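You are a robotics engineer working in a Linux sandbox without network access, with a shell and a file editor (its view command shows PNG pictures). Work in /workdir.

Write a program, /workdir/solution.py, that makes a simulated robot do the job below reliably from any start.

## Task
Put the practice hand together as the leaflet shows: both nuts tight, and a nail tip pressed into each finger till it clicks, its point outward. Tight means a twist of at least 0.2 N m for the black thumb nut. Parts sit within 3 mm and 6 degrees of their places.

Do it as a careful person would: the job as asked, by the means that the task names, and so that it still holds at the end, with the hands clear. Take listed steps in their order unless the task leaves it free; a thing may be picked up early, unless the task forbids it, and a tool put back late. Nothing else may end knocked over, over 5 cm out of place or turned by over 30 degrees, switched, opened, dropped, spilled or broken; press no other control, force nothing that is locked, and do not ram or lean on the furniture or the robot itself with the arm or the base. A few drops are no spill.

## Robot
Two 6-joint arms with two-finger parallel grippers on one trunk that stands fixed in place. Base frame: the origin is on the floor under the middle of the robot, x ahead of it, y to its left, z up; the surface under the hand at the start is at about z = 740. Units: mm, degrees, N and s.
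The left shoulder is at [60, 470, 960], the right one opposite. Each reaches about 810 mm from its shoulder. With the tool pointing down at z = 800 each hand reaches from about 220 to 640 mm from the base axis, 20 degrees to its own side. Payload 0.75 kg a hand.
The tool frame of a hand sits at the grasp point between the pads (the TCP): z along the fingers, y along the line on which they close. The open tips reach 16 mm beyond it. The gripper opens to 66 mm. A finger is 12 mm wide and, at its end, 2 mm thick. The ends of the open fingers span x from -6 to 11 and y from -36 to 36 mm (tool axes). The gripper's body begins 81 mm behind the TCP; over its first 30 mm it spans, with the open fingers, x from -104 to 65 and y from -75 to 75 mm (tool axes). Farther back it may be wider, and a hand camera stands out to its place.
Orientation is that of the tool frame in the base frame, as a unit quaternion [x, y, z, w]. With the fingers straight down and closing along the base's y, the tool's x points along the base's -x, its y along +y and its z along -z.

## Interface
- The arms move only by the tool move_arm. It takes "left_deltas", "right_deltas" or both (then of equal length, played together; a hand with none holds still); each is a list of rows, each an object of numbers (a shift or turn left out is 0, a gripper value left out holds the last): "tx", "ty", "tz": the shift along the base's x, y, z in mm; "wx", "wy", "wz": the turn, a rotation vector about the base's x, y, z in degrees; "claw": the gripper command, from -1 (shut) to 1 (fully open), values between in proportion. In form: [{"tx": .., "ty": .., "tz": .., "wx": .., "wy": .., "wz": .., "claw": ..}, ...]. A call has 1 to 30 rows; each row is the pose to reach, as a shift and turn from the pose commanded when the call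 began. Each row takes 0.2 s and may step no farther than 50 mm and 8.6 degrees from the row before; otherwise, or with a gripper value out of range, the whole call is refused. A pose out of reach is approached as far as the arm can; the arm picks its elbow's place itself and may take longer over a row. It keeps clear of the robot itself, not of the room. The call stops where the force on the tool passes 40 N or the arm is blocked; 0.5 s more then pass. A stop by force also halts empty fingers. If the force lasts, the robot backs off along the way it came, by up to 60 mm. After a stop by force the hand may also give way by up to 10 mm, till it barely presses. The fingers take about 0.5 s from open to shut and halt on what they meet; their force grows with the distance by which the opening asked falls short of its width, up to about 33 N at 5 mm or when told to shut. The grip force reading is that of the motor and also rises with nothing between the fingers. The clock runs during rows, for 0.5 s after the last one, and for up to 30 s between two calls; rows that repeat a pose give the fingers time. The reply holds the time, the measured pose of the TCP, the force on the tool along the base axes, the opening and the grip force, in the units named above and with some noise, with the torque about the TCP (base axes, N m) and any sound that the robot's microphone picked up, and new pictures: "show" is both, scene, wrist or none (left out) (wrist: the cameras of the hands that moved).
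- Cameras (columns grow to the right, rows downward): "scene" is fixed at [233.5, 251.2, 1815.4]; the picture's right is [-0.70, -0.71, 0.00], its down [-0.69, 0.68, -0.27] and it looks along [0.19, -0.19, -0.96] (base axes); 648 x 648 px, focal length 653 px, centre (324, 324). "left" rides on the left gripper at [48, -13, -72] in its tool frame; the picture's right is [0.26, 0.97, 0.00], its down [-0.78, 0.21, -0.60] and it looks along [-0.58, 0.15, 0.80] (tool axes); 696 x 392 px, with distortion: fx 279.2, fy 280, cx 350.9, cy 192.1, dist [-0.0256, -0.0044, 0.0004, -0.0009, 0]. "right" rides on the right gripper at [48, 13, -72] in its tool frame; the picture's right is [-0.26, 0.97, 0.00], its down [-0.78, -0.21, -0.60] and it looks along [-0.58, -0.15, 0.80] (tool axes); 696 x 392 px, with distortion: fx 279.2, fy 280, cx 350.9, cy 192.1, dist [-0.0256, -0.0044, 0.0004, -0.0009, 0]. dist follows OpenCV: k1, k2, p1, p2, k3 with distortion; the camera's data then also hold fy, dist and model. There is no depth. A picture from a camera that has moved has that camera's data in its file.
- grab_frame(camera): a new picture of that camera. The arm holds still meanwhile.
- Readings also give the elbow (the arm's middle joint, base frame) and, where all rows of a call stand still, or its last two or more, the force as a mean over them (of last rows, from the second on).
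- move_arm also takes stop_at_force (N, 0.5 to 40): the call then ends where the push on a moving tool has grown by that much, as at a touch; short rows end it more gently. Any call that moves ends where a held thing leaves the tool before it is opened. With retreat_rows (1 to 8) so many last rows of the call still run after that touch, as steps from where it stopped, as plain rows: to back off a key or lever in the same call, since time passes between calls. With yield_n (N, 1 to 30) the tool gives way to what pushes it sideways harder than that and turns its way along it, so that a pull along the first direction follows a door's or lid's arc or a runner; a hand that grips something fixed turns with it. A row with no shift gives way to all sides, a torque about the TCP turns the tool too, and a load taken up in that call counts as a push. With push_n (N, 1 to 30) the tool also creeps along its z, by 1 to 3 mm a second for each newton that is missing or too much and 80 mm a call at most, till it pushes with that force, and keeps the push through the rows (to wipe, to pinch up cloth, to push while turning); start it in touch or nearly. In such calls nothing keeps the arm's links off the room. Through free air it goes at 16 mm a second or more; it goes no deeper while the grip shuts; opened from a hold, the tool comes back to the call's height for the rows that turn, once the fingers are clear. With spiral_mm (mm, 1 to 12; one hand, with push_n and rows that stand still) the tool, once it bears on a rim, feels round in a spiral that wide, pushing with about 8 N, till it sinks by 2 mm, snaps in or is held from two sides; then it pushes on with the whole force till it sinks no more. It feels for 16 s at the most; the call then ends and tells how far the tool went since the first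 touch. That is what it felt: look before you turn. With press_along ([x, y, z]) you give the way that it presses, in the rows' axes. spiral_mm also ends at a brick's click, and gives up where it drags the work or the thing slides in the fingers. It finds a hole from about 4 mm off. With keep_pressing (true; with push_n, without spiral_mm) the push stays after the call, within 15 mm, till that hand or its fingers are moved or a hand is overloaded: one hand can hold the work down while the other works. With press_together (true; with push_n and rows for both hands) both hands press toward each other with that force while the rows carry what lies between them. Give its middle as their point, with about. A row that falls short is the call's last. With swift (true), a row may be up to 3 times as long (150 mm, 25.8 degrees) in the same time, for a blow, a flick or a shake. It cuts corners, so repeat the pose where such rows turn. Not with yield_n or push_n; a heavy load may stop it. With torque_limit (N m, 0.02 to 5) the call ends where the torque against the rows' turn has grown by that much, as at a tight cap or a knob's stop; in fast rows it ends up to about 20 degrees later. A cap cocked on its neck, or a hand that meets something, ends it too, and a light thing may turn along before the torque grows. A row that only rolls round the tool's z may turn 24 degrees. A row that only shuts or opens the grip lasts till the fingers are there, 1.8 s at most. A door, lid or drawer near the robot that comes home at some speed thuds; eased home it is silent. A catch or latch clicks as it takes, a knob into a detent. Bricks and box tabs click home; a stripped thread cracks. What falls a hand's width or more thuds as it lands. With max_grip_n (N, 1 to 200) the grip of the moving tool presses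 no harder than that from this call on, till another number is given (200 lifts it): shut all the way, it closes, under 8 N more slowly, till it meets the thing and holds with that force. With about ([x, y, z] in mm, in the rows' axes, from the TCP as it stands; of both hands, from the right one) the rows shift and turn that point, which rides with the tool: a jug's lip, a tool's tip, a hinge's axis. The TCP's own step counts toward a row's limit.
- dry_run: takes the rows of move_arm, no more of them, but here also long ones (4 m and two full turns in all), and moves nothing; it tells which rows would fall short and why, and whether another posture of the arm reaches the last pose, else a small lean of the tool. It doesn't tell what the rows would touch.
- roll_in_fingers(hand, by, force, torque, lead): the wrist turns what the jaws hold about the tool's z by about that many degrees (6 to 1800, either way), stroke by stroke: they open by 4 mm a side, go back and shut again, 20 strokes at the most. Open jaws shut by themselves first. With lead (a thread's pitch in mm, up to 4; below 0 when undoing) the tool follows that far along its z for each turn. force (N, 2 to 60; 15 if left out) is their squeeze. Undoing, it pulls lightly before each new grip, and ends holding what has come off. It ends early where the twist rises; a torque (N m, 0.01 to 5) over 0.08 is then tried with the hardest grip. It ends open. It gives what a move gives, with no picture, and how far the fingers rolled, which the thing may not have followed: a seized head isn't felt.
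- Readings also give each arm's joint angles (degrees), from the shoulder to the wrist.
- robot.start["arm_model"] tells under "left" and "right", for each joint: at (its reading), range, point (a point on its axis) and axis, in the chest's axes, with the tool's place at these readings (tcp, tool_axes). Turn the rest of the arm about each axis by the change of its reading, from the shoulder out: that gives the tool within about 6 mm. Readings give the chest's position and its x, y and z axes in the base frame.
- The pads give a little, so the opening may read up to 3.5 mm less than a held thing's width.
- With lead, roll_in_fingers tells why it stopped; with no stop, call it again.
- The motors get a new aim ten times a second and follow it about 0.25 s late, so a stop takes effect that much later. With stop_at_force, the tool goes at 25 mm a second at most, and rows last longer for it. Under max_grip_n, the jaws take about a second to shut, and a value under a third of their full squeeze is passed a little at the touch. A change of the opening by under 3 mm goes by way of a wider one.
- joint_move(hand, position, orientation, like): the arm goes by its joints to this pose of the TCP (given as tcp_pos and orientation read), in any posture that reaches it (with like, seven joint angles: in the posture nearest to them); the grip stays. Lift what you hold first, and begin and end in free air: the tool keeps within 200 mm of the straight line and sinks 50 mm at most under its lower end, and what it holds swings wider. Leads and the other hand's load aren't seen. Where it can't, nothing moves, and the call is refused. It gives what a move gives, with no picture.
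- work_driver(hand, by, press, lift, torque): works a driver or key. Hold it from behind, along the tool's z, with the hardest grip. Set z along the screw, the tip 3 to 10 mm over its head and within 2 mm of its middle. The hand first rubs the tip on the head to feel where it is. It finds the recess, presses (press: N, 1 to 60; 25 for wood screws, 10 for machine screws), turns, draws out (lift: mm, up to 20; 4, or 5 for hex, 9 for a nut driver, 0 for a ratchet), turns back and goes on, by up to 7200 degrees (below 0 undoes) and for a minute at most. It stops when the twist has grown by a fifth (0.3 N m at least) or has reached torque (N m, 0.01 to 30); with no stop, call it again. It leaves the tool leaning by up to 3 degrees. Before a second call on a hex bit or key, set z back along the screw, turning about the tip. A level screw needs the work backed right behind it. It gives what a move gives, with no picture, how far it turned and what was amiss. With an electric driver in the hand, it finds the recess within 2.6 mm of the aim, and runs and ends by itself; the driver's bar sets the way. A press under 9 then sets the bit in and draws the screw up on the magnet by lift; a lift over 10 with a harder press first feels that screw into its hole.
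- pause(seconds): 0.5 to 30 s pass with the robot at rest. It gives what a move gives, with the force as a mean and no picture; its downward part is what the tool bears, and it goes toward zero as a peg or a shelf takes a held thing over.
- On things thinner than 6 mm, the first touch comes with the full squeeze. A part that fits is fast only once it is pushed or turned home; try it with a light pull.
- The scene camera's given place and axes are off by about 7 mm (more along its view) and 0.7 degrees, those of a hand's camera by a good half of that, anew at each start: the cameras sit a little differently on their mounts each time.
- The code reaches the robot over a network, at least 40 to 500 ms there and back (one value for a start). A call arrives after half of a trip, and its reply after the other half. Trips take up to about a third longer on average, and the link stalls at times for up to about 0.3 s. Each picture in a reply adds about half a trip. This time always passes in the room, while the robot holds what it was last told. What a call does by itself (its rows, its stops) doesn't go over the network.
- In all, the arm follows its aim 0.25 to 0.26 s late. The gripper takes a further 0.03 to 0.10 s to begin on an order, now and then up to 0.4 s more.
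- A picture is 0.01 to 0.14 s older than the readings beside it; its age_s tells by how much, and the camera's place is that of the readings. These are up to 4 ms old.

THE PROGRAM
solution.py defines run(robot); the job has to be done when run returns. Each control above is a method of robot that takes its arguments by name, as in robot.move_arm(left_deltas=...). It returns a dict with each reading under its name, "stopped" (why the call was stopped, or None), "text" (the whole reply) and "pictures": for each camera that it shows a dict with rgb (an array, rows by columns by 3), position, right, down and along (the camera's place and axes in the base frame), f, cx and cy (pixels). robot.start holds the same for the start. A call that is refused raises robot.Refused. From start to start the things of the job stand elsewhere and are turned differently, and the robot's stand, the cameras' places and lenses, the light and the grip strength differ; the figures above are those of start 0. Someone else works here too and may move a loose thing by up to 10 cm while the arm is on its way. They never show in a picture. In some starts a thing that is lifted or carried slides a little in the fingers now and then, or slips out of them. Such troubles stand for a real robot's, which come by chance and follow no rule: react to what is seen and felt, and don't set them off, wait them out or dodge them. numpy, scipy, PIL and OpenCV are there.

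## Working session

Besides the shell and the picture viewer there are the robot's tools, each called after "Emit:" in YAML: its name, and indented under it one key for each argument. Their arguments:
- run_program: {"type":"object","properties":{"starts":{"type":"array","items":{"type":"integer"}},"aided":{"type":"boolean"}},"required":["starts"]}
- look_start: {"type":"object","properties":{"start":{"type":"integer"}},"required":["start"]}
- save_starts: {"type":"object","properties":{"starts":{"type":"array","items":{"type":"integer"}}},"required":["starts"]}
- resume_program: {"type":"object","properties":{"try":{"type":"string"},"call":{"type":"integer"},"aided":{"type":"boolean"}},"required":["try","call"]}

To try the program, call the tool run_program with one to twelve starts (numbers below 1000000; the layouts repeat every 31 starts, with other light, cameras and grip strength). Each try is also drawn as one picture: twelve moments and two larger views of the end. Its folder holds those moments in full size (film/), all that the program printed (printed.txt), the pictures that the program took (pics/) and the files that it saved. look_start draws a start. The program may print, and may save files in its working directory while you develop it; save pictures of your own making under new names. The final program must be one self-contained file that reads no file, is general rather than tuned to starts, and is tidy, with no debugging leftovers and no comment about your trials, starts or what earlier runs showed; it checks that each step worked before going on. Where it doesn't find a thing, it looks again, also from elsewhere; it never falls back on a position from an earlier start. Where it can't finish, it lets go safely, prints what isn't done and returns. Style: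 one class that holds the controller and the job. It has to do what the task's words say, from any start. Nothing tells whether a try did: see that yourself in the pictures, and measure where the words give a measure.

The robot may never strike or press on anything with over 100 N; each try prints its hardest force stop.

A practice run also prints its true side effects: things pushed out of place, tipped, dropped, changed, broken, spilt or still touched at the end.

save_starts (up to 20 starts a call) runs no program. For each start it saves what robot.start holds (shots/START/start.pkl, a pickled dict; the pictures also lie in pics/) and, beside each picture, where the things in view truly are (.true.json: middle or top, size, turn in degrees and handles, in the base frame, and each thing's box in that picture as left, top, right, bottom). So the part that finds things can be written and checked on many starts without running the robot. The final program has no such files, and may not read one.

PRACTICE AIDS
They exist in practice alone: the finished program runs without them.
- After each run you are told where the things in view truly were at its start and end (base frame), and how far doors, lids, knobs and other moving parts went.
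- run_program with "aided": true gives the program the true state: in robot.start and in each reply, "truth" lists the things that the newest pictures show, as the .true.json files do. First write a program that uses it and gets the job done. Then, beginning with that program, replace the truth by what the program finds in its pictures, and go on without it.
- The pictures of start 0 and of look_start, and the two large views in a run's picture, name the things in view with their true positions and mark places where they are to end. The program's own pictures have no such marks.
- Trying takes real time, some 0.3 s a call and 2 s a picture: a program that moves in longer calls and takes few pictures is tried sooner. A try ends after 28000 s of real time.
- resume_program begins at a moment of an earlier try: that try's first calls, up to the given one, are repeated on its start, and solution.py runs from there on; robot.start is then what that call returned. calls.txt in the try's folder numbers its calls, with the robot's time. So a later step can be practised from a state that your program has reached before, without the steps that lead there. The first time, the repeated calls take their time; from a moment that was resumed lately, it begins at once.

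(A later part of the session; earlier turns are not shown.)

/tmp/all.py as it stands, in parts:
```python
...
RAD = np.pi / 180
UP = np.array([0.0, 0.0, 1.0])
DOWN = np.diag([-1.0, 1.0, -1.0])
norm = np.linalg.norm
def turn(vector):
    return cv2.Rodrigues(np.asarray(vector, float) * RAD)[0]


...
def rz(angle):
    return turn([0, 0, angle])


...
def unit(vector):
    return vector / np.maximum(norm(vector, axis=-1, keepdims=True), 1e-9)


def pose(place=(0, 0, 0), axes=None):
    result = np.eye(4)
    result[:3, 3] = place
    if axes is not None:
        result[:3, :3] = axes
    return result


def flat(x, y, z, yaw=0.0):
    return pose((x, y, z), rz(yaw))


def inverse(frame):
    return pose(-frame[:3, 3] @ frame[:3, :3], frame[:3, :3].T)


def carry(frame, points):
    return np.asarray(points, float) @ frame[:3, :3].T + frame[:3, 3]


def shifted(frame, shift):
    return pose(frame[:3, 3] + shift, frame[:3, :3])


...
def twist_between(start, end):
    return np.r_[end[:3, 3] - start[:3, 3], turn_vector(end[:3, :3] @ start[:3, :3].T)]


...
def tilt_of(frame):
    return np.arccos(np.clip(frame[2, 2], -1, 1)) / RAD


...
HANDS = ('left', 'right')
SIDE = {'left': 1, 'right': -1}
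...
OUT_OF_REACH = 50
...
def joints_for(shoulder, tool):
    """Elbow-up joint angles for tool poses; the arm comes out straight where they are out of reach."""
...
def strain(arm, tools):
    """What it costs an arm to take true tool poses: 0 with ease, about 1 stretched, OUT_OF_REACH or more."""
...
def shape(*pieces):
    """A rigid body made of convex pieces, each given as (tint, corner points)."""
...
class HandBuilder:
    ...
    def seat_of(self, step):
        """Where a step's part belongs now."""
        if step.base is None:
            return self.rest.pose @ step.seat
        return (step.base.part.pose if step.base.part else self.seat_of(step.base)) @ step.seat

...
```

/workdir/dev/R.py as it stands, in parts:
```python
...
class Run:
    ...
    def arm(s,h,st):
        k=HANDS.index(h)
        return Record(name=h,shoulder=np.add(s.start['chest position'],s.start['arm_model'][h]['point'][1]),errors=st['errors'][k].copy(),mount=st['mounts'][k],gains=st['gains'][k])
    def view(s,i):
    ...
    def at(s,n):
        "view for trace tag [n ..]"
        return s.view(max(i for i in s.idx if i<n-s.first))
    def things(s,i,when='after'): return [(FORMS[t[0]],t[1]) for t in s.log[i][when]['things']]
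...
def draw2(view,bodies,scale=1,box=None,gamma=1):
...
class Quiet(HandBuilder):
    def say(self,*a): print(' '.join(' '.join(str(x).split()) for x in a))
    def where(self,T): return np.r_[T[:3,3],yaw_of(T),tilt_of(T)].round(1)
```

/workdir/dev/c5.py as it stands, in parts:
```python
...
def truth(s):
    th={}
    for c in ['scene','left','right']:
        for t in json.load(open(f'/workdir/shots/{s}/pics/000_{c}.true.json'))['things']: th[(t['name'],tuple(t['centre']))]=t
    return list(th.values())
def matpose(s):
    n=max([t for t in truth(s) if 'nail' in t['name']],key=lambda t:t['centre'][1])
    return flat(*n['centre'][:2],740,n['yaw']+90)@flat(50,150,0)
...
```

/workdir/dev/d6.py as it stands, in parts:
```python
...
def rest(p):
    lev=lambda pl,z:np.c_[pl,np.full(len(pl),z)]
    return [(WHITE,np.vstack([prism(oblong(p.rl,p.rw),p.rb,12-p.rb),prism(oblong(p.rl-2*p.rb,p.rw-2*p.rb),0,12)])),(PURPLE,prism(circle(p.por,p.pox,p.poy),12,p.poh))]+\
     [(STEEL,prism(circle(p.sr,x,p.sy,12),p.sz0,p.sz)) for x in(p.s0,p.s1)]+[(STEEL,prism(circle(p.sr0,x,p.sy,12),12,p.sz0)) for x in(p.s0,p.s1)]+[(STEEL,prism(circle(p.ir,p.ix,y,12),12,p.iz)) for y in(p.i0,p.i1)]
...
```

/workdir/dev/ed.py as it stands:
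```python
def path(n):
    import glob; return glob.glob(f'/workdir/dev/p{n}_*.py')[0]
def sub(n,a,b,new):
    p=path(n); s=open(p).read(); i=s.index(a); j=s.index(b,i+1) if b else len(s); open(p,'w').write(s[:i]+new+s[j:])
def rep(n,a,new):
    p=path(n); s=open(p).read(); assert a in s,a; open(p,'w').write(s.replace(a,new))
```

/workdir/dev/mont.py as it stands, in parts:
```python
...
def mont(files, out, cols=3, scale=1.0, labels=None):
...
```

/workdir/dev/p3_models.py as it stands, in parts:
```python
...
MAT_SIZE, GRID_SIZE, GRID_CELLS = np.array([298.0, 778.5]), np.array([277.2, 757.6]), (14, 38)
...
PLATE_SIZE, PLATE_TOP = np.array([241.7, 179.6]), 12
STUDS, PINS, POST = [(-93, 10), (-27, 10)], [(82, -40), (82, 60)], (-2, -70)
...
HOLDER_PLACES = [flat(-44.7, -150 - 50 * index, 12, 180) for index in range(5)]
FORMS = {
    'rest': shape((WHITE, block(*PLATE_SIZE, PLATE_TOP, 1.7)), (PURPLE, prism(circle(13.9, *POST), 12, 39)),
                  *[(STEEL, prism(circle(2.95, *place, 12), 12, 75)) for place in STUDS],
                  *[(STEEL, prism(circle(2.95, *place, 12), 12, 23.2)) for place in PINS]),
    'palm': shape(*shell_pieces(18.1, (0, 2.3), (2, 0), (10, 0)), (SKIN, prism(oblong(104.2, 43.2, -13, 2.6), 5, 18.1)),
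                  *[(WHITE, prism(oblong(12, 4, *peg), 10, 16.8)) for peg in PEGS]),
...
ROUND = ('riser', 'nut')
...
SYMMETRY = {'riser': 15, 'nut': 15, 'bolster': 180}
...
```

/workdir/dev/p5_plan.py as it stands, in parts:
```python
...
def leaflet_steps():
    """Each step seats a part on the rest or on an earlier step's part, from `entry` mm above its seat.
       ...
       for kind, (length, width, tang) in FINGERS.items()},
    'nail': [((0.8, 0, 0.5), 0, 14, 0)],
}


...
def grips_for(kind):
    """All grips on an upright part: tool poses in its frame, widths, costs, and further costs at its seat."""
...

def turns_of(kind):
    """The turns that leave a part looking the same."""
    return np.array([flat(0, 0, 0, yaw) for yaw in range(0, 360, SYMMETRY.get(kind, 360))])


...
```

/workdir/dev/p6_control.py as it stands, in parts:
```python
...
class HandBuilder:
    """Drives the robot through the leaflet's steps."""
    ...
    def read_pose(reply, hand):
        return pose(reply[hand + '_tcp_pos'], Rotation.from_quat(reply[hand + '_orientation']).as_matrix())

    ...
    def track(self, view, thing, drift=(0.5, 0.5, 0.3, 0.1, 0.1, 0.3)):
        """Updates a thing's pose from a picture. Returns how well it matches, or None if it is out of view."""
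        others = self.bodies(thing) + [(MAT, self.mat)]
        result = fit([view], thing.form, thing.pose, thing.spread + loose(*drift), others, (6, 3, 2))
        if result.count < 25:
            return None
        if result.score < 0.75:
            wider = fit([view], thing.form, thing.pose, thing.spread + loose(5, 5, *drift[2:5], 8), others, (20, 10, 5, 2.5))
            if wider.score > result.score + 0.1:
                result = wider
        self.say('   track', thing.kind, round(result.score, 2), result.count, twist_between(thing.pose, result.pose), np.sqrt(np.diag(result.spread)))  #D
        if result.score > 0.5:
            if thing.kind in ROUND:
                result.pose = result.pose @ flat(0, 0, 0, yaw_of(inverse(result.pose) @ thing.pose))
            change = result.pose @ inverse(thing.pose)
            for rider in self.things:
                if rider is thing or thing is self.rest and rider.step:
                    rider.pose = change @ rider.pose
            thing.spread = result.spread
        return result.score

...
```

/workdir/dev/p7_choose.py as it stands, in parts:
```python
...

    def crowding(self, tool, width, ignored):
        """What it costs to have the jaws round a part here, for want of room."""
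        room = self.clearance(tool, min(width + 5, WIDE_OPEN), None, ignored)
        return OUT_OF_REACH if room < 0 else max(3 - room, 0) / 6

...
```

```bash
cd /workdir; d=$(ls -dt runs/* | head -1); echo $d; grep -v "roll -\|track" $d/trace.txt | cut -c1-150 | head -75
```

```text
runs/022_start23
[450 731] nut [-0.28 1.16 4.81]
[454 737] approach [2.6 0.7 -7.2] [0.3 0.4 -2.3] [-0.3 -0.2 -0.5] [0. -0. -0.2]
[455 738] closed 25.0 [0.05, 0.23, 0.13]
[456 744] roll 280 139.6 [0.1, 0.07, 0.1] [-0.2 -0.1 1.] 25.0 32.9 [0.56 -0.44 -0.08] 
[459 749] closed 24.2 [-0.18, -0.22, -0.05]
[460 756] roll 280 139.6 [0.02, 0.03, 0.12] [-1.6 2. -0.4] 24.2 33.3 [1.27 -0.53 -1.1] 
[463 761] closed 23.0 [-0.15, -0.01, -0.06]
[464 767] roll 280 139.5 [-0.15, 0.14, 0.15] [0. 0. -0.1] 23.0 33.3 [1.67 -0.24 -1.69] 
[467 773] closed 23.4 [-0.21, 0.04, -0.11]
[468 779] roll 280 139.9 [-0.04, 0.01, 0.12] [-2.5 0.4 0.] 23.4 32.6 [1.28 -0.35 -2.48] 
[471 785] closed 24.6 [-0.01, 0.06, -0.12]
[472 791] roll 280 139.9 [-0.08, 0.11, 0.07] [-2.7 -0.2 -0.1] 24.6 33.1 [-0.66 0.19 -2.84] 
[478 800] nut [-0.36 1.18 1.05]
[480 802] nut [-0.13 0.16 5.93]
[487 811] approach [2.6 0.1 -6.8] [1.7 0. -1.4] [-1. -0. -1.] [-1. -0.1 -0.7] [-1.2 -0.3 -0.7] [-1.1 -0.3 0.3] [-0. 0.1 0.1]
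[488 812] closed 24.6 [-0.05, -0.03, -0.1]
[489 818] roll 280 139.1 [-0.03, -0.05, 0.12] [-7.5 6.6 -0.4] 24.6 32.8 [0.79 -0.81 -1.58] 
[492 823] closed 24.6 [0.03, 0.08, -0.06]
[493 830] roll 280 139.7 [0.11, 0.01, 0.11] [0.7 -2.7 1.9] 24.6 33.0 [2.36 -1.34 -2.53] 
[497 836] roll 20 -120.2 [-0.14, -0.11, 0.09] [-3.4 2.4 0.2] 25.0 33.0 [0.65 -1.9 -2.77] 
[498 838] roll 20 -100.3 [-0.04, 0.14, 0.12] [1.1 -4.6 3.] 25.0 32.2 [0.59 -1.64 -2.89] 
[499 839] roll 20 -80.2 [-0.21, -0.05, 0.12] [-2.9 2.5 2.] 25.0 32.9 [0.25 -1.34 -2.87] 
[500 841] roll 20 -60.4 [-0.23, 0.02, 0.12] [0.3 -1.1 2.9] 25.0 33.3 [-0.04 -1.05 -2.97] 
[501 842] roll 20 -40.4 [0.09, 0.14, 0.14] [1.7 -1.8 4.5] 25.0 33.1 [0. -0.69 -2.99] 
[502 844] roll 20 -20.4 [0.04, 0.16, 0.1] [-0.3 0.3 2.9] 25.0 32.9 [0.35 -0.47 -3.09] 
[503 845] roll 20 -0.2 [0.21, 0.14, 0.1] [2.4 -4.6 5.1] 25.0 33.0 [0.65 -0.18 -3.2] 
[504 846] roll 20 19.6 [0.08, 0.13, 0.11] [1.3 -4.1 4.4] 25.0 33.4 [1.04 0.13 -3.3] 
[505 848] roll 20 40.1 [0.02, -0.26, 0.08] [-7.7 8.4 -0.2] 25.0 33.0 [1.34 0.21 -3.33] 
[506 849] roll 20 59.7 [0.2, 0.15, 0.11] [3.2 -4.7 5.2] 25.0 32.8 [1.74 0.01 -3.22] 
[507 851] roll 20 79.8 [0.12, 0.12, 0.11] [2.2 -3.5 5.1] 25.0 33.0 [2.12 -0.18 -3.33] 
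[508 852] roll 20 100.0 [0.19, -0.07, 0.06] [-0.6 -1. 0.4] 25.0 32.6 [2.23 -0.47 -3.19] 
[509 854] roll 20 119.7 [0.22, 0.08, 0.13] [-1.1 0.8 -0.3] 25.0 33.0 [2.34 -0.66 -3.3] 
[510 855] roll 20 139.7 [0.12, 0.03, 0.1] [-3.7 2. 0.] 25.0 32.7 [2.32 -1.03 -3.32] 
[514 859] nut [-0.11 -0.15 3.9]
[514 859] MOVE nail of the thumb 0.5 right [0.8 0. 0.5] [16. -0. 179.] [356.2 15.9 796.5 -137.7 0.6] 
[522 877] approach [3.2 0.9 -7.4] [0.5 0.4 -1.7] [0.1 0.2 0.1] [-0. -0.2 0.2]
[523 878] closed 12.9 32.7 [-1.47 0.89 -0.39 0.25 0.2 0.59]
[530 890] approach [2.9 -0.3 -7.1] [1.8 -0.2 -1.6] [0.8 -0.2 -0.4] [-0.5 -0.1 -0.4] [-0. -0.2 0.3]
[531 890] enter [0.58 1.17 5.17] [-3.9 -7. 2.7]
[532 892] pushed [-0.04 -0.15 3.68] [3.7 5.7 5.6]
[534 894] in [0.55 0.39 3.4] [0.51 -0. 0.26] [3.1 4.7 -2.4]
[535 895] seated [0.72 0.72 2.9] [1.7 2.8 5.8]
[536 896] press 8 [0.93 0.62 2.41] [-0.4 -0.9 6.9] 12.9
[537 897] press 16 [0.52 -0.23 0.51] [-2.1 -2.7 11.] 12.9
[538 897] TEXT heard: snap
[538 899] press 24 [0.42 -0.44 0.19] [-0.8 -0.8 16.8] 12.9
[543 904] final [0.23 0.44 0.56 -0.5 0.45 -0.07]
[543 904] MOVE nail of the index finger 0.1 right [0.8 0. 0.5] [0. 0. 180.] [389.7 -64.7 796.6 -103.5 0.] 
[549 914] approach [3. -0.2 -7.1] [1.5 -0.5 -2.3] [0.3 -0.1 -0.2] [-0.1 -0.1 -0.1]
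[550 916] closed 12.9 33.1 [-0.99 0.04 -0.12 0.09 -0.14 -0.23]
[561 930] approach [5.3 -1.5 -7.5] [6.8 0.5 1.6] [2.3 0.7 1.2] [1.1 0.5 -0.1] [0.4 0.5 0.2] [0.1 0.5 0.3] [-0.4 0.5 0.3] [1.3 -1.1 -0.]
[562 931] enter [0.7 0.6 5.56] [-5. -7.6 2.4]
[563 932] pushed [-0.04 -0.45 5.07] [3.5 2.2 3.7]
[572 942] approach [7.6 0.3 -7.9] [6.6 0.5 1.9] [2.3 0.3 1.5] [0.2 0.5 0.1] [0.1 0.5 -0.] [-0. 0.4 -0.] [1.5 -1.4 0.2]
[573 943] enter [0.59 0.37 5.78] [-3.4 -4.9 2.5]
[574 944] pushed [-1.16 -0.09 4.79] [0.9 0.4 3.5]
[581 952] approach [7.2 1.4 -6.4] [1.1 1.4 -1.6] [1. 0.4 -0.6] [0.2 0.2 -0.4] [0.3 -0.2 -0.6]
[582 953] enter [-0.27 0.75 5.07] [-3.7 -7.2 2.]
[583 954] pushed [0.37 -1.01 4.29] [0.9 2.6 4.8]
[585 956] in [-0.37 -1.15 4.15] [0.05 -0.23 1.22] [6.7 8.2 -1.6]
[594 966] approach [2.2 1.1 -7.6] [0.8 1.1 -1.3] [0.5 1. -0.4] [0.2 1. -0.4] [-1.6 0.8 -0.5] [-2. -0.2 -0.4] [-0.7 0.2 0.1]
[605 977] approach [-0.2 1.4 -6.5] [-0.2 1.3 -2.2] [-1.1 1.2 -2.2] [-0.8 1.1 0.8] [-1.3 1. 0.8] [-1.3 -0.5 0.8] [-1.5 -0.5 0.8] [-0.9 0.6 0.3]
[616 988] approach [-2.2 1.2 -6.9] [-3.8 0.9 -3.2] [-3.7 0.8 -0.3] [-4.4 0.8 -0.1] [-4.5 0.7 -0.1] [-4.6 0.5 0.3] [-4.7 -0.9 0.2] [-1.5 1.2 -0.6]
[624 997] approach [-4.3 2.7 -7.2] [-5. 1.3 -1.8] [-5.5 0.7 -1.3] [-6. 0.4 -1.3] [-6.1 0. 0.1] [-1.7 1.6 -0.1]
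[634 1007] approach [-4.6 2.3 -6.5] [-5.4 2.1 -2.8] [-6. 0.9 -0.8] [-6.5 -0.7 -0.6] [-6.7 -0.8 -0.6] [-6.8 -0.7 -0.6] [-7. -0.1 0.9] [-2. 2. -0.2]
[642 1015] approach [-4.9 1.4 -7.1] [-5.9 1.2 -1.9] [-5.9 0.6 -1.] [-6.7 0.4 -1.1] [-6.8 0.2 0.1] [-2. 2. -0.5]
[644 1017] TROUBLE the nail of the index finger does not go on
```

```bash
cd /workdir/dev; cat > jt.py <<'E'
from R import *
np.set_printoptions(precision=2,suppress=True,linewidth=200)
n,st,h,a,b=sys.argv[1:6]; r=Run(n,st); sh=np.add(r.start['chest position'],r.start['arm_model'][h]['point'][1])
for i in range(int(a),int(b)+1):
    l=r.log[i-r.first-1]; q=joints_for(sh,HandBuilder.read_pose(l['reply'],h)); aim=l['aims'][HANDS.index(h)]
    d=l['kw'].get(h+'_deltas',[{},0])
    print(i,' '.join(str(x) for x in (q.round(1),(joints_for(sh,aim)-q).round(2) if aim is not None else None,np.round([d[0].get(k,0) for k in('tx','ty','tz','wx','wy','wz')],1),d[1],np.round(l['reply'][h+'_force']))).replace('  ',' ').replace('  ',' '))
E
python3 jt.py 22 23 right 549 567; python3 jt.py 22 23 right 625 629
```

```text
549 [ 27.6 29. 107.6 1.3 43.8 28.4] [-0.21 -0.32 -1.03 -0.06 0.07 -0.14] [ 1.1 0.1 -1.6 0. 0. 0. ] 2 [-5. -2. 1.]
550 [ 27.6 29.2 107.3 1.1 44. 28.4] [-0.18 -0.51 -0.67 0.09 -0.14 -0.11] [0. 0. 0. 0. 0. 0.] 1 [-5. -4. 2.]
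551 [ 27.6 26.7 106.9 1.1 46.9 28.4] [-0.14 -1.67 -0.98 0.07 0.28 -0.29] [ 3.3 1.7 28.7 0.5 -0.9 0.2] 6 [-1. -0. -4.]
552 [ 51.4 40.9 71. 0.7 67.9 -23.9] [ 0.11 -0.61 -1.05 -0.42 0.21 0.41] [-39.6 219.9 36. -1.5 -1.6 76.4] 15 [-5. -7. 0.]
553 [ 51.4 41. 70.9 0.7 68. -23.9] [ 0.12 -0.64 -0.97 -0.42 0.16 0.42] [0. 0. 0. 0. 0. 0.] 1 [-5. -7. 1.]
554 [ 51.4 41.5 71.1 0.8 66.8 -24.5] [-0.35 -0.39 -0.38 0.2 0.37 -0.44] [ 0.2 -3.7 -11.2 -0.2 0.9 0.7] 2 [0. 1. 2.]
555 [ 51.2 42.8 70.6 0.8 67.2 -24.6] [-0.24 -0.48 -1. 0.18 0.03 -0.48] [ 3.2 2.3 -5.2 0. 0. 0. ] 2 [-7. -7. 2.]
556 [ 51.2 43.7 68.8 0.8 68. -24.6] [ 0.16 -0.48 -1.13 0.17 0.16 -0.07] [0.3 5.9 1.1 0. 0. 0. ] 2 [-6. -7. -0.]
557 [ 51.2 43.9 68.1 0.8 68.6 -24.6] [ 0.21 -0.44 -1.12 0.14 -0.01 -0.02] [0.6 1.5 0.9 0. 0. 0. ] 2 [-6. -8. 1.]
558 [ 51.2 44.1 67.9 0.8 68.7 -24.7] [ 0.24 -0.44 -1.18 0.14 0.04 0.18] [ 0.2 0.8 -0. 0. 0. 0. ] 2 [-7. -8. 1.]
559 [ 51.2 44.2 67.7 0.8 68.8 -24.7] [ 0.28 -0.47 -1.17 0.14 0.07 0.22] [-0.1 0.5 0.2 0. 0. 0. ] 2 [-5. -8. 1.]
560 [ 51.2 44.3 67.5 0.8 68.9 -24.7] [ 0.31 -0.57 -1.02 0.14 0.01 0.25] [-0.2 0.3 0.2 0. 0. 0. ] 2 [-6. -8. 1.]
561 [ 51.2 44.3 67.4 0.8 68.9 -24.7] [ 0.31 -0.61 -0.91 0.14 -0.05 0.25] [-0.3 0.2 0. 0. 0. 0. ] 2 [-6. -8. 0.]
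562 [ 51.2 44.5 67.4 0.8 68.8 -24.7] [ 0.33 -0.43 -0.84 0.14 -0.3 0.27] [ 0.1 0.4 -3.3 0. 0. 0. ] 2 [-5. -8. 2.]
563 [ 51.2 44.4 67.6 0.9 68.9 -24.8] [ 0.22 -0.13 -0.26 -0.01 0.82 0.14] [-4.3 -7.9 -6.1 -1.8 1.3 0.1] 3 [4. 2. 4.]
564 [ 51.2 44.3 67.4 0.9 69.4 -24.8] [ 0.15 -2.1 -1.27 -0.13 0.37 0.17] [ 7.4 7.5 25. 2.5 -2. -0.1] 2 [-1. -1. -4.]
565 [ 51.2 40.3 71.9 0.8 67.6 -24.7] [ 0.14 -1.97 -0.23 0.14 0.07 0.1 ] [ -9.6 -10.5 8.2 0.4 -0.1 -0. ] 3 [ 7. 8. -1.]
566 [ 51.2 40.2 72.1 0.8 67.5 -24.7] [ 0.14 -1.9 -0.4 0.14 0.17 0.1 ] [0. 0. 0. 0. 0. 0.] 1 [ 6. 7. -1.]
567 [ 51.1 40.9 72.1 1. 67. -24. ] [-0.15 -0.48 -0.08 -0.04 -0.31 0.55] [ 1.3 -4.4 -20.7 -1.1 0.9 -1.7] 2 [0. 1. 2.]
625 [ 51.3 44.3 67.1 1. 68.5 -22.6] [ 0.18 -2.06 -1.27 -0.08 0.34 0.49] [ 3.6 1.7 17.3 1.1 -0.9 -0.3] 1 [ 1. 1. -3.]
626 [ 51. 42.1 68.5 1. 69.1 -23.3] [-0.13 -2.24 -0.08 -0.02 0.26 -0.18] [ -2.9 -12.2 8. -0.7 0.6 0.8] 2 [ 6. 8. -2.]
627 [ 51. 42.1 68.6 1. 69.1 -23.3] [-0.12 -2.17 -0.19 -0.02 0.3 -0.16] [0. 0. 0. 0. 0. 0.] 1 [ 6. 8. -2.]
628 [ 51. 43.1 68. 0.8 68.6 -23.2] [-0.18 -0.48 -1.21 0.13 0.16 0.5 ] [ 3.7 3.9 -17.2 -0.3 0.3 -0.8] 2 [-6. -7. 0.]
629 [ 51. 43.5 68.1 0.9 68. -22.9] [ 0.29 -0.35 -1.28 0.02 0.24 0.59] [-2.9 3.1 -4.5 0. 0. 0. ] 2 [-5. -7. 1.]
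```

```bash
cd /workdir/dev
python3 - <<'E'
from ed import *
sub(6,"            change = result.pose @ inverse(thing.pose)\n","        return result.score","""            for rider in self.things:
                if rider.step and thing is self.rest:
                    rider.pose = result.pose @ inverse(thing.pose) @ rider.pose
            thing.pose, thing.spread = result.pose, result.spread
""")
E
cat > st.py <<'E'
import sys,glob,re,collections,numpy as np
np.set_printoptions(precision=2,suppress=True,linewidth=200)
D=collections.defaultdict(list); F=collections.defaultdict(list)
for n in sys.argv[1:]:
  for f in sorted(glob.glob(f'/workdir/runs/{int(n):03d}_start*/trace.txt')):
    ph='';kind=''
    for l in open(f):
        m=re.match(r'\[(\d+) (\d+)\] (.*)',l)
        if not m: continue
        t=m.group(3)
        if t.startswith('MOVE'): ph='pick'; kind=next(k for k in ('nail','riser','bolster','palm','dome','nut','thumb','finger') if k in t)
        if t.startswith('closed'): ph='held'
        if t.startswith('seated'): ph='conf'
        mm=re.match(r'track (.*?) ([\d.]+) (\d+)',t)
        if mm: D[kind,ph,mm.group(1).split()[-1]].append(float(mm.group(2)))
        mm=re.match(r'(seated|final) \[(.*?)\]',t)
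        if mm: F[kind,mm.group(1)].append([float(x) for x in mm.group(2).split()])
for kind in sorted({k[0] for k in D}): print(kind,'; '.join(f"{k[1]} {k[2]} n{len(v)} {min(v):.2f}/{np.median(v):.2f}" for k,v in D.items() if k[0]==kind))
for k,v in sorted(F.items()): print(k,np.min(v,0),np.max(v,0))
E
python3 st.py 19; grep -E "^\[(18[3-9]|19[0-9]|2[0-4][0-9]) " ../runs/019_start85/trace.txt | grep -v "track thumb" | cut -c1-190 | head -16
```

```text
bolster pick bolster n4 0.95/0.96; held bolster n8 0.93/0.95; held rest n4 0.97/0.98; conf rest n4 0.98/0.98; conf bolster n4 0.94/0.96
dome pick dome n4 0.94/0.95; held dome n9 0.88/0.91; held rest n4 0.95/0.97; conf rest n4 0.89/0.94; conf dome n4 0.87/0.90
finger pick finger n21 0.83/0.92; held finger n39 0.66/0.82; held palm n19 0.59/0.76; conf rest n16 0.87/0.94; conf finger n16 0.70/0.84
nail pick nail n7 0.97/0.99; held nail n44 0.64/0.93; held thumb n29 0.80/0.91; conf rest n1 0.67/0.67; conf nail n1 0.38/0.38; held finger n9 0.61/0.67
nut pick nut n8 0.69/0.82; held nut n18 0.53/0.65; held rest n10 0.91/0.95; conf rest n6 0.91/0.97; conf nut n8 0.71/0.76
palm pick palm n4 0.82/0.86; held palm n9 0.78/0.81; held rest n5 0.98/0.99; conf rest n4 0.85/0.87; conf palm n4 0.86/0.87
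riser pick riser n9 0.20/0.95; held riser n17 0.94/0.98; held rest n9 0.96/0.98; conf rest n8 0.94/0.97; conf riser n8 0.83/0.96
thumb pick thumb n5 0.00/0.83; held thumb n15 0.56/0.66; held palm n10 0.62/0.69; conf rest n4 0.93/0.94; conf thumb n4 0.80/0.82
('bolster', 'final') [-0.89  0.16 -1.17 -0.43 -0.36 -0.35] [-0.4   0.57 -0.61 -0.04 -0.05  0.02]
('bolster', 'seated') [-1.43 -0.08 -1.15] [-0.81  0.71 -0.3 ]
('dome', 'final') [-0.76 -0.21  0.16  0.17 -0.4  -0.06] [-0.19  0.1   0.86  0.98 -0.06  0.47]
('dome', 'seated') [-0.76 -0.06  0.43] [-0.35  0.83  0.9 ]
('finger', 'final') [-1.67 -0.61 -1.36 -0.59 -0.75 -0.83] [2.11 0.65 0.78 1.51 0.66 1.17]
('finger', 'seated') [-1.36 -1.43 -1.97] [1.56 0.59 1.43]
('nail', 'final') [ 0.  0.  2. -0. -0.  0.] [ 0.  0.  2. -0. -0.  0.]
('nail', 'seated') [-0.25 -0.42  1.58] [-0.25 -0.42  1.58]
('nut', 'final') [-0.27 -0.23  5.73 -0.21  0.16 -0.  ] [ 0.2   0.29  6.66  0.06  0.36 -0.  ]
('nut', 'seated') [-0.51 -0.69  5.34] [0.46 0.01 8.48]
('palm', 'final') [-0.39 -0.33 -0.36 -0.42  0.05 -0.03] [ 0.16  0.15 -0.04 -0.17  0.13  0.07]
('palm', 'seated') [-0.24 -0.56 -0.29] [0.62 0.25 0.28]
('riser', 'final') [-0.26 -0.51 -0.3  -0.51 -0.5  -0.  ] [ 0.16  0.49  0.31  0.14  0.15 -0.  ]
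('riser', 'seated') [-0.44 -1.08 -0.59] [1.38 0.23 1.62]
('thumb', 'final') [-0.59 -1.82 -0.97  0.48 -1.27 -0.71] [ 0.55 -0.22 -0.01  1.07 -0.78  0.23]
('thumb', 'seated') [-1.09 -1.1  -0.62] [0.19 0.9  0.54]
[183 363] found thumb 0.96 [624.9 -423.6 739.7 -69.4 0.]
[183 363] MOVE thumb 3.2 right [-31.25 0. 3.5] [28. -0. 178.] [356.2 31. 785.8 -137. 0.5] 
[191 380] approach [2.9 1.3 -6.8] [0.4 0.2 -1.7] [-0.5 -0.1 -1.6] [-0.9 -0.3 -1.] [0.1 -0.2 1.8] [-0. -0. -0.4]
[192 382] closed 12.1 30.9 [-0.23 -0.41 1.79 -0.03 0.07 -0.4]
[195 390] track palm 0.66 95 [0.34 1.53 0.12 0.08 -0.02 0.03] [0.26 0.13 0.32 0.22 0.27 0.21]
[203 401] approach [3.8 -1.3 -6.4] [1.4 -0.9 -2.4] [-0.2 -0.9 -0.2] [-0.6 -0.6 -0.1] [-0.8 -0.5 -0.2] [-0.6 1.4 -0.1] [-0.6 1.5 0.2] [-0. 0.2 -0.2]
[206 404] track palm 0.7 103 [0.04 0.07 -0.08 0.13 -0. -0.18] [0.22 0.11 0.29 0.21 0.22 0.18]
[214 414] approach [1. 1.2 -6.6] [-0.9 1.2 -5.8] [-1.3 1.6 -0.6] [-1.1 -0.9 -0.] [-1. -1. 0.5] [-1.3 -0.8 0.5] [-1.4 -0.8 0.6] [-0.6 0.2 -0.2]
[217 417] track palm 0.62 95 [0.25 0.17 0.18 0.08 -0.04 0.13] [0.24 0.11 0.29 0.2 0.22 0.21]
[224 426] approach [2.9 1.1 -5.9] [0.5 0.7 -2.5] [-0.1 -0.8 -0.5] [-2.5 -1.7 -0.9] [-2.5 -1.9 -0.6] [-2.5 -0.6 -0.6] [-2.9 0.1 -0.5] [-0.5 0.3 -0.5]
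[227 429] track palm 0.66 96 [0.04 -0.04 -0.01 0.09 0.01 -0.01] [0.24 0.12 0.29 0.19 0.21 0.19]
[232 435] approach [0.6 -1.2 -7.3] [-2.1 -0.9 -6.7] [-2.3 -0.1 -2.4] [-3. 0.2 -1.3] [-2.7 0.1 1.1] [-1. 0.3 0.]
[235 439] track palm 0.69 98 [0.27 -0.09 0.11 0.03 -0. 0.07] [0.23 0.11 0.27 0.19 0.2 0.18]
[239 444] approach [3.3 0.5 -6.5] [1.2 0.3 -2.2] [0.4 -0.1 -1.] [-1.2 0. 0.] [-0.2 0.3 -0.1]
[240 445] enter [-0.01 1.11 6.15] [-6.4 -10.4 3.6]
[241 446] pushed [0.29 0.41 5.86] [4.9 12.1 6.6]
```

```bash
cd /workdir/dev && python3 - <<'E'
from R import *
ims=[]
for run,st,n in ((19,85,195),(19,23,214),(19,23,395),(22,23,553)):
    r=Run(run,st); v=r.at(n); th=r.things(v.i)
    ims.append(draw2(v,th,2,(210,0,290,250)))
mont(ims,'/workdir/v/a.png',2,1)
E
```

```text
(no output)
```

View /workdir/v/a.png

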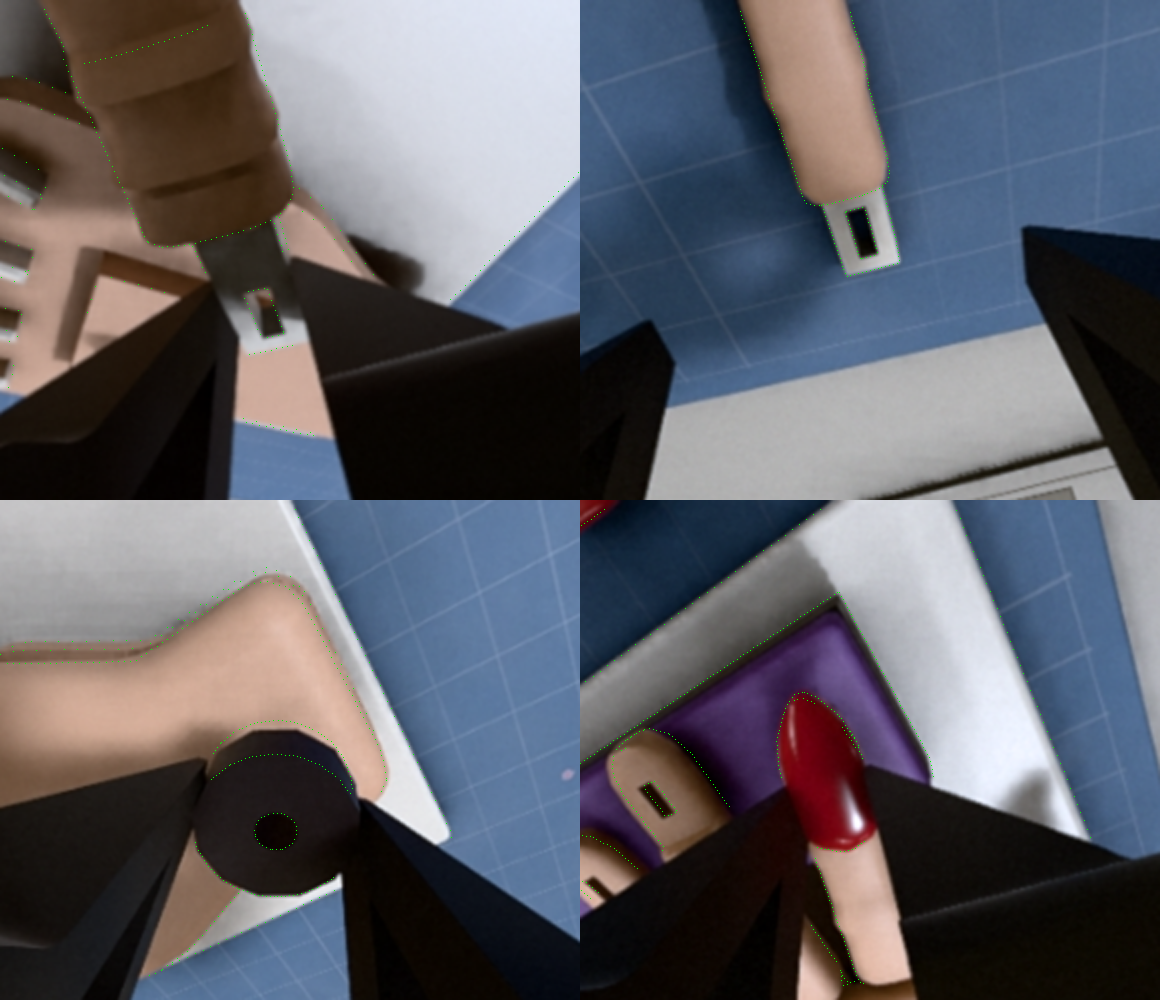

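```bash
cd /workdir/dev && cat t1.py; python3 - <<'E'
from ed import *
rep(5,"    'nail': [((0.8, 0, 0.5), 0, 14, 0)],\n","    'nail': [((0.8, 0, 0.5), 0, 14, 0)],\n    'rest': [((*POST, 23), yaw, 27.8, 0) for yaw in range(0, 180, 30)],\n")
sub(5,"def turns_of(kind):","SPOTS =",'''def righting(kind, frame):
    """Grips on a toppled part, and the attitude from which it falls onto its next better side."""
    form, grips = FORMS[kind], grips_for(kind)
    axis = unit(np.cross(UP, frame[2, :3]) * [1, kind in ROUND, 0])
    closing = grips.tools[:, :3, 1]
    usable = abs(closing @ axis) > 0.99 if kind in ROUND else (abs(closing[:, 2]) < 0.01) & (grips.widths > 14)
    tools = pose(form.middle, turn(axis * (tilt_of(frame) - 29))) @ pose(-form.middle) @ grips.tools[usable]
    attitude = turn(axis * (60 - tilt_of(frame)))
    return (Record(tools=tools, widths=grips.widths[usable], costs=grips.costs[usable], seating=grips.seating[usable]),
            pose(-UP * (form.points @ attitude[2]).min(), attitude))


def turns_of(kind):
    """The turns that leave a part looking the same."""
    return np.array([flat(0, 0, 0, yaw) for yaw in range(0, 360, SYMMETRY.get(kind, 360))])


def trail(rest, heading):
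    """The poses through which the rest trails when its post is pulled along, one for each 10 mm."""
    pull, poses = rz(heading)[:, 0] * 10, [rest]
    for _ in range(20):
        post = carry(poses[-1], [*POST, 0])
        offset = post - poses[-1][:3, 3]
        spin = np.cross(offset, pull)[2] / (FRICTION_RADIUS ** 2 + offset @ offset) / RAD
        poses.append(pose(post + pull, rz(spin)) @ shifted(poses[-1], -post))
    return poses


def plate_gaps(rests, points):
    """How near the plate comes to a set of points, for each of many poses of the rest."""
    local = (points[:, :2] - rests[..., None, :2, 3]) @ rests[..., :2, :2]
    return norm(np.maximum(abs(local) - PLATE_SIZE / 2, 0), axis=-1).min(axis=-1)


FRICTION_RADIUS = 81
# The tool on a nut's seat while it screws the nut down, and how far it turns either way.
SCREWING, STROKE = pose(UP * 22, DOWN), 150
''')
rep(7,"""    def crowding(self""",'''    def awkwardness(self, rests):
        """What the steps on the rest would cost the arms, for each of many poses of the rest."""
        total = 0
        for step in self.steps:
            seats, grips = rests @ inverse(self.rest.pose) @ self.seat_of(step), grips_for(step.kind)
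            tools, costs = grips.tools[grips.seating < 1], (grips.costs + grips.seating)[grips.seating < 1]
            if step.kind in ROUND:
                tools, costs = turns_of('bolster') @ SCREWING, 0
            strains = np.min([strain(arm, seats[..., None, :, :] @ tools) for arm in self.arms], axis=0)
            total += np.interp((strains + costs).min(axis=-1), (0, 6, OUT_OF_REACH, 200), (0, 6, 8, 100))
        return total

    def plan_drag(self):
        """The way along which to pull the rest nearer and the things in that way, or None if it is near enough."""
        ways = np.array([trail(self.rest.pose, heading) for heading in range(90, 271, 15)])
        costs = self.awkwardness(ways) + np.arange(ways.shape[1]) / 4
        marks = np.array([[105, 50, 0, 1], [105, -30, 0, 1], [*POST, 0, 1], [*STUDS[0], 0, 1]]).T
        overhang = (abs(inverse(self.mat) @ ways @ marks)[..., 0, :] - MAT_SIZE[0] / 2).max(axis=-1)
        costs += 10 * OUT_OF_REACH * (overhang > np.maximum(overhang[:, :1], 0))
        hits = []
        for thing in self.things:
            gaps = plate_gaps(ways, carry(thing.pose, thing.form.samples))
            hit = np.minimum.accumulate(gaps, axis=1) < np.minimum(gaps[:, :1] - 1, 25 if thing.kind == 'nail' else 12)
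            costs += hit * (10 * OUT_OF_REACH if thing.kind == 'nail' else 1.5)
            hits.append(hit)
        way, end = np.unravel_index(costs.argmin(), costs.shape)
        self.say('DRAG', costs[0, 0].round(1), '->', self.awkwardness(ways[way, end]).round(1), 90 + 15 * way, end * 10, self.where(ways[way, end]), [t.kind for t, hit in zip(self.things, hits) if hit[way, end]])  #D
        if costs[way, end] > costs[0, 0] - 2:
            return None
        return ways[way, :end + 1], [thing for thing, hit in zip(self.things, hits) if hit[way, end]]

    def crowding(self''')
E
cat > t17.py <<'E'
from R import *
from c5 import truth,matpose
import time
KIND={'hand rest':'rest','round riser':'riser','finger bolster':'bolster','palm shell':'palm','practice thumb':'thumb','medium practice finger':'medium finger','long practice finger':'long finger','short practice finger':'short finger','domed hand shell':'dome','black thumb nut':'nut','red nail tip':'nail'}
def world(s):
    b=object.__new__(Quiet); b.mat=shifted(matpose(s),6*UP); b.steps=leaflet_steps(); b.things=[]; b.dice=np.random.default_rng(0); b.mishaps=0
    b.arms=[Record(name=h,shoulder=np.array([60,470*SIDE[h],960.]),errors=np.zeros(22),held=None) for h in HANDS]
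    for t in truth(s):
        k=KIND.get(t['name'])
        if not k or k=='nail': continue
        f=FORMS[k]; P=flat(*t['centre'],t['yaw']-(0 if k=='bolster' else 90))@pose(-f.middle)
        b.things.append(Record(kind=k,form=f,pose=P,step=None))
    for h in HOLDER_PLACES: b.things.append(Record(kind='nail',form=FORMS['nail'],pose=b.mat@h,step=None))
    b.rest=[t for t in b.things if t.kind=='rest'][0]
    return b
if __name__=='__main__':
  for s in map(int,sys.argv[1:]) if sys.argv[1:] else range(31):
    b=world(s); out=[]; b.say=lambda *a: out.append(' '.join(' '.join(str(x).split()) for x in a[1:6])+' '+''.join(k[0] for k in a[7]))
    t=time.time(); r0=b.rest.pose
    for k in range(4):
        d=b.plan_drag()
        if not d: break
        b.rest.pose=d[0][-1]; b.things=[t for t in b.things if not any(t is o for o in d[1])]
    print(s,b.where(r0)[[0,1,3]].round(),'|'.join(out[:-1]),'=>',out[-1].split()[0],twist_between(r0,b.rest.pose)[[0,1,5]].round(),round((time.time()-t)/len(out),1))
E
python3 t17.py
```

```text
import sys,time; sys.path.insert(0,'/workdir/dev')
from R import *
r=Run(11,85); b=r.builder(); vs=[r.view(i) for i in r.idx[:20]]
b.say=lambda *a:0; b.identify(vs); b.dice=np.random.default_rng(0)
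for step in b.steps:
  for k in range(4):
    t=time.time()
    m=min((b.plan(th,step) for th in b.things if th.kind==step.kind and not th.step),key=lambda m:m.cost)
    if m.cost>=50: print(step.name,'none'); break
    print(step.name,round(m.cost,2),m.arm.name,carry(m.grip,TIP),round(180-tilt_of(m.grip)),b.room_for_jaws(m.thing.pose@m.grip,m),b.room_for_jaws(m.goal@m.grip,m),b.where(m.goal),round(time.time()-t,2))
    m.thing.pose=m.goal
    if m.turn is not None: m.thing.step=step; step.part=m.thing; break
0 [ 461.   25. -180.] 70.7 -> 1.2 120 120 rp => 1.2 [-40. 106.  16.] 1.1
1 [ 461.   25. -180.] 70.7 -> 1.1 105 140 bp => 1.1 [-24. 136.  10.] 0.3
2 [ 461.   25. -180.] 70.7 -> 1.7 120 110 p => 1.7 [-36.  97.  15.] 0.2
3 [ 471.   40. -180.] 68.9 -> 1.1 120 120 p => 1.1 [-40. 106.  16.] 0.2
4 [477.  42. 177.] 71.7 -> 1.1 105 150 rp => 1.1 [-24. 145.  12.] 0.2
5 [504. -40.  -4.] 93.9 -> 3.7 150 200 rp => 3.7 [-114.   53.  -65.] 0.2
6 [ 461.   25. -180.] 70.7 -> 2.5 120 100 rp => 2.5 [-32.  88.  14.] 0.2
7 [424.  37.  -7.] 17.8 -> 3.4 105 70  => 3.4 [ -4.  64. -12.] 0.2
8 [482.  73. -13.] 35.8 -> 1.0 135 180 p => 1.0 [-77.  78. -60.] 0.2
9 [ 461.   25. -180.] 70.7 -> 2.7 135 90 p => 2.7 [-41.  67.  19.] 0.2
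10 [ 507.    0. -177.] 111.2 -> 1.5 135 150 p => 1.5 [-76. 114.  26.] 0.2
11 [ 461.   25. -180.] 70.7 -> 2.5 120 100 pn => 2.5 [-32.  88.  14.] 0.2
12 [ 523.  -42. -179.] 92.3 -> 23.0 105 200 pd|23.0 -> 3.6 120 20  => 3.6 [-45. 212.  13.] 0.2
13 [ 461.   25. -180.] 70.7 -> 1.2 120 120 pm => 1.2 [-40. 106.  16.] 0.2
14 [ 461.  -25. -180.] 63.1 -> 4.4 120 120 pn => 4.4 [-40. 106.  16.] 0.2
15 [ 511.  -25. -180.] 98.2 -> 3.5 105 200 rbpd => 3.5 [-37. 194.  12.] 0.2
16 [380. -30.  -3.]  => 6.0 [0. 0. 0.] 0.2
17 [ 461.   25. -180.] 70.7 -> 1.2 120 120 p => 1.2 [-40. 106.  16.] 0.2
18 [ 511.  -25. -180.] 98.2 -> 3.5 105 200 pd => 3.5 [-37. 194.  12.] 0.2
19 [ 561.   25. -180.] 157.0 -> 24.2 105 200 rrbp|24.2 -> 1.2 90 120 d => 1.2 [-44. 313.   6.] 0.2
20 [ 461.   25. -180.] 70.7 -> 1.1 105 140 p => 1.1 [-24. 136.  10.] 0.2
21 [ 500.  -52. -162.] 77.7 -> 2.1 120 170 p => 2.1 [-75. 151.   9.] 0.2
22 [433.  48.   4.] 10.2 -> 3.9 90 50  => 3.9 [-1. 50.  1.] 0.2
23 [423.  22. -87.]  => 4.4 [0. 0. 0.] 0.2
24 [ 461.   25. -180.] 70.7 -> 1.2 120 120 p => 1.2 [-40. 106.  16.] 0.2
25 [ 477.   32. -180.] 75.7 -> 3.5 120 100 p => 3.5 [-32.  88.  14.] 0.2
26 [ 461.  -25. -180.] 63.1 -> 1.1 105 180 bp => 1.1 [-33. 175.  11.] 0.2
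27 [ 461.   25. -180.] 70.7 -> 1.2 120 120 p => 1.2 [-40. 106.  16.] 0.2
28 [ 511.  -25. -180.] 98.2 -> 3.5 105 200 bp => 3.5 [-37. 194.  12.] 0.2
29 [ 561.   25. -180.] 157.0 -> 24.2 105 200 rbp|24.2 -> 1.2 90 120 d => 1.2 [-44. 313.   6.] 0.2
30 [ 466.   34. -180.] 69.1 -> 2.5 135 90 p => 2.5 [-41.  67.  19.] 0.2
```

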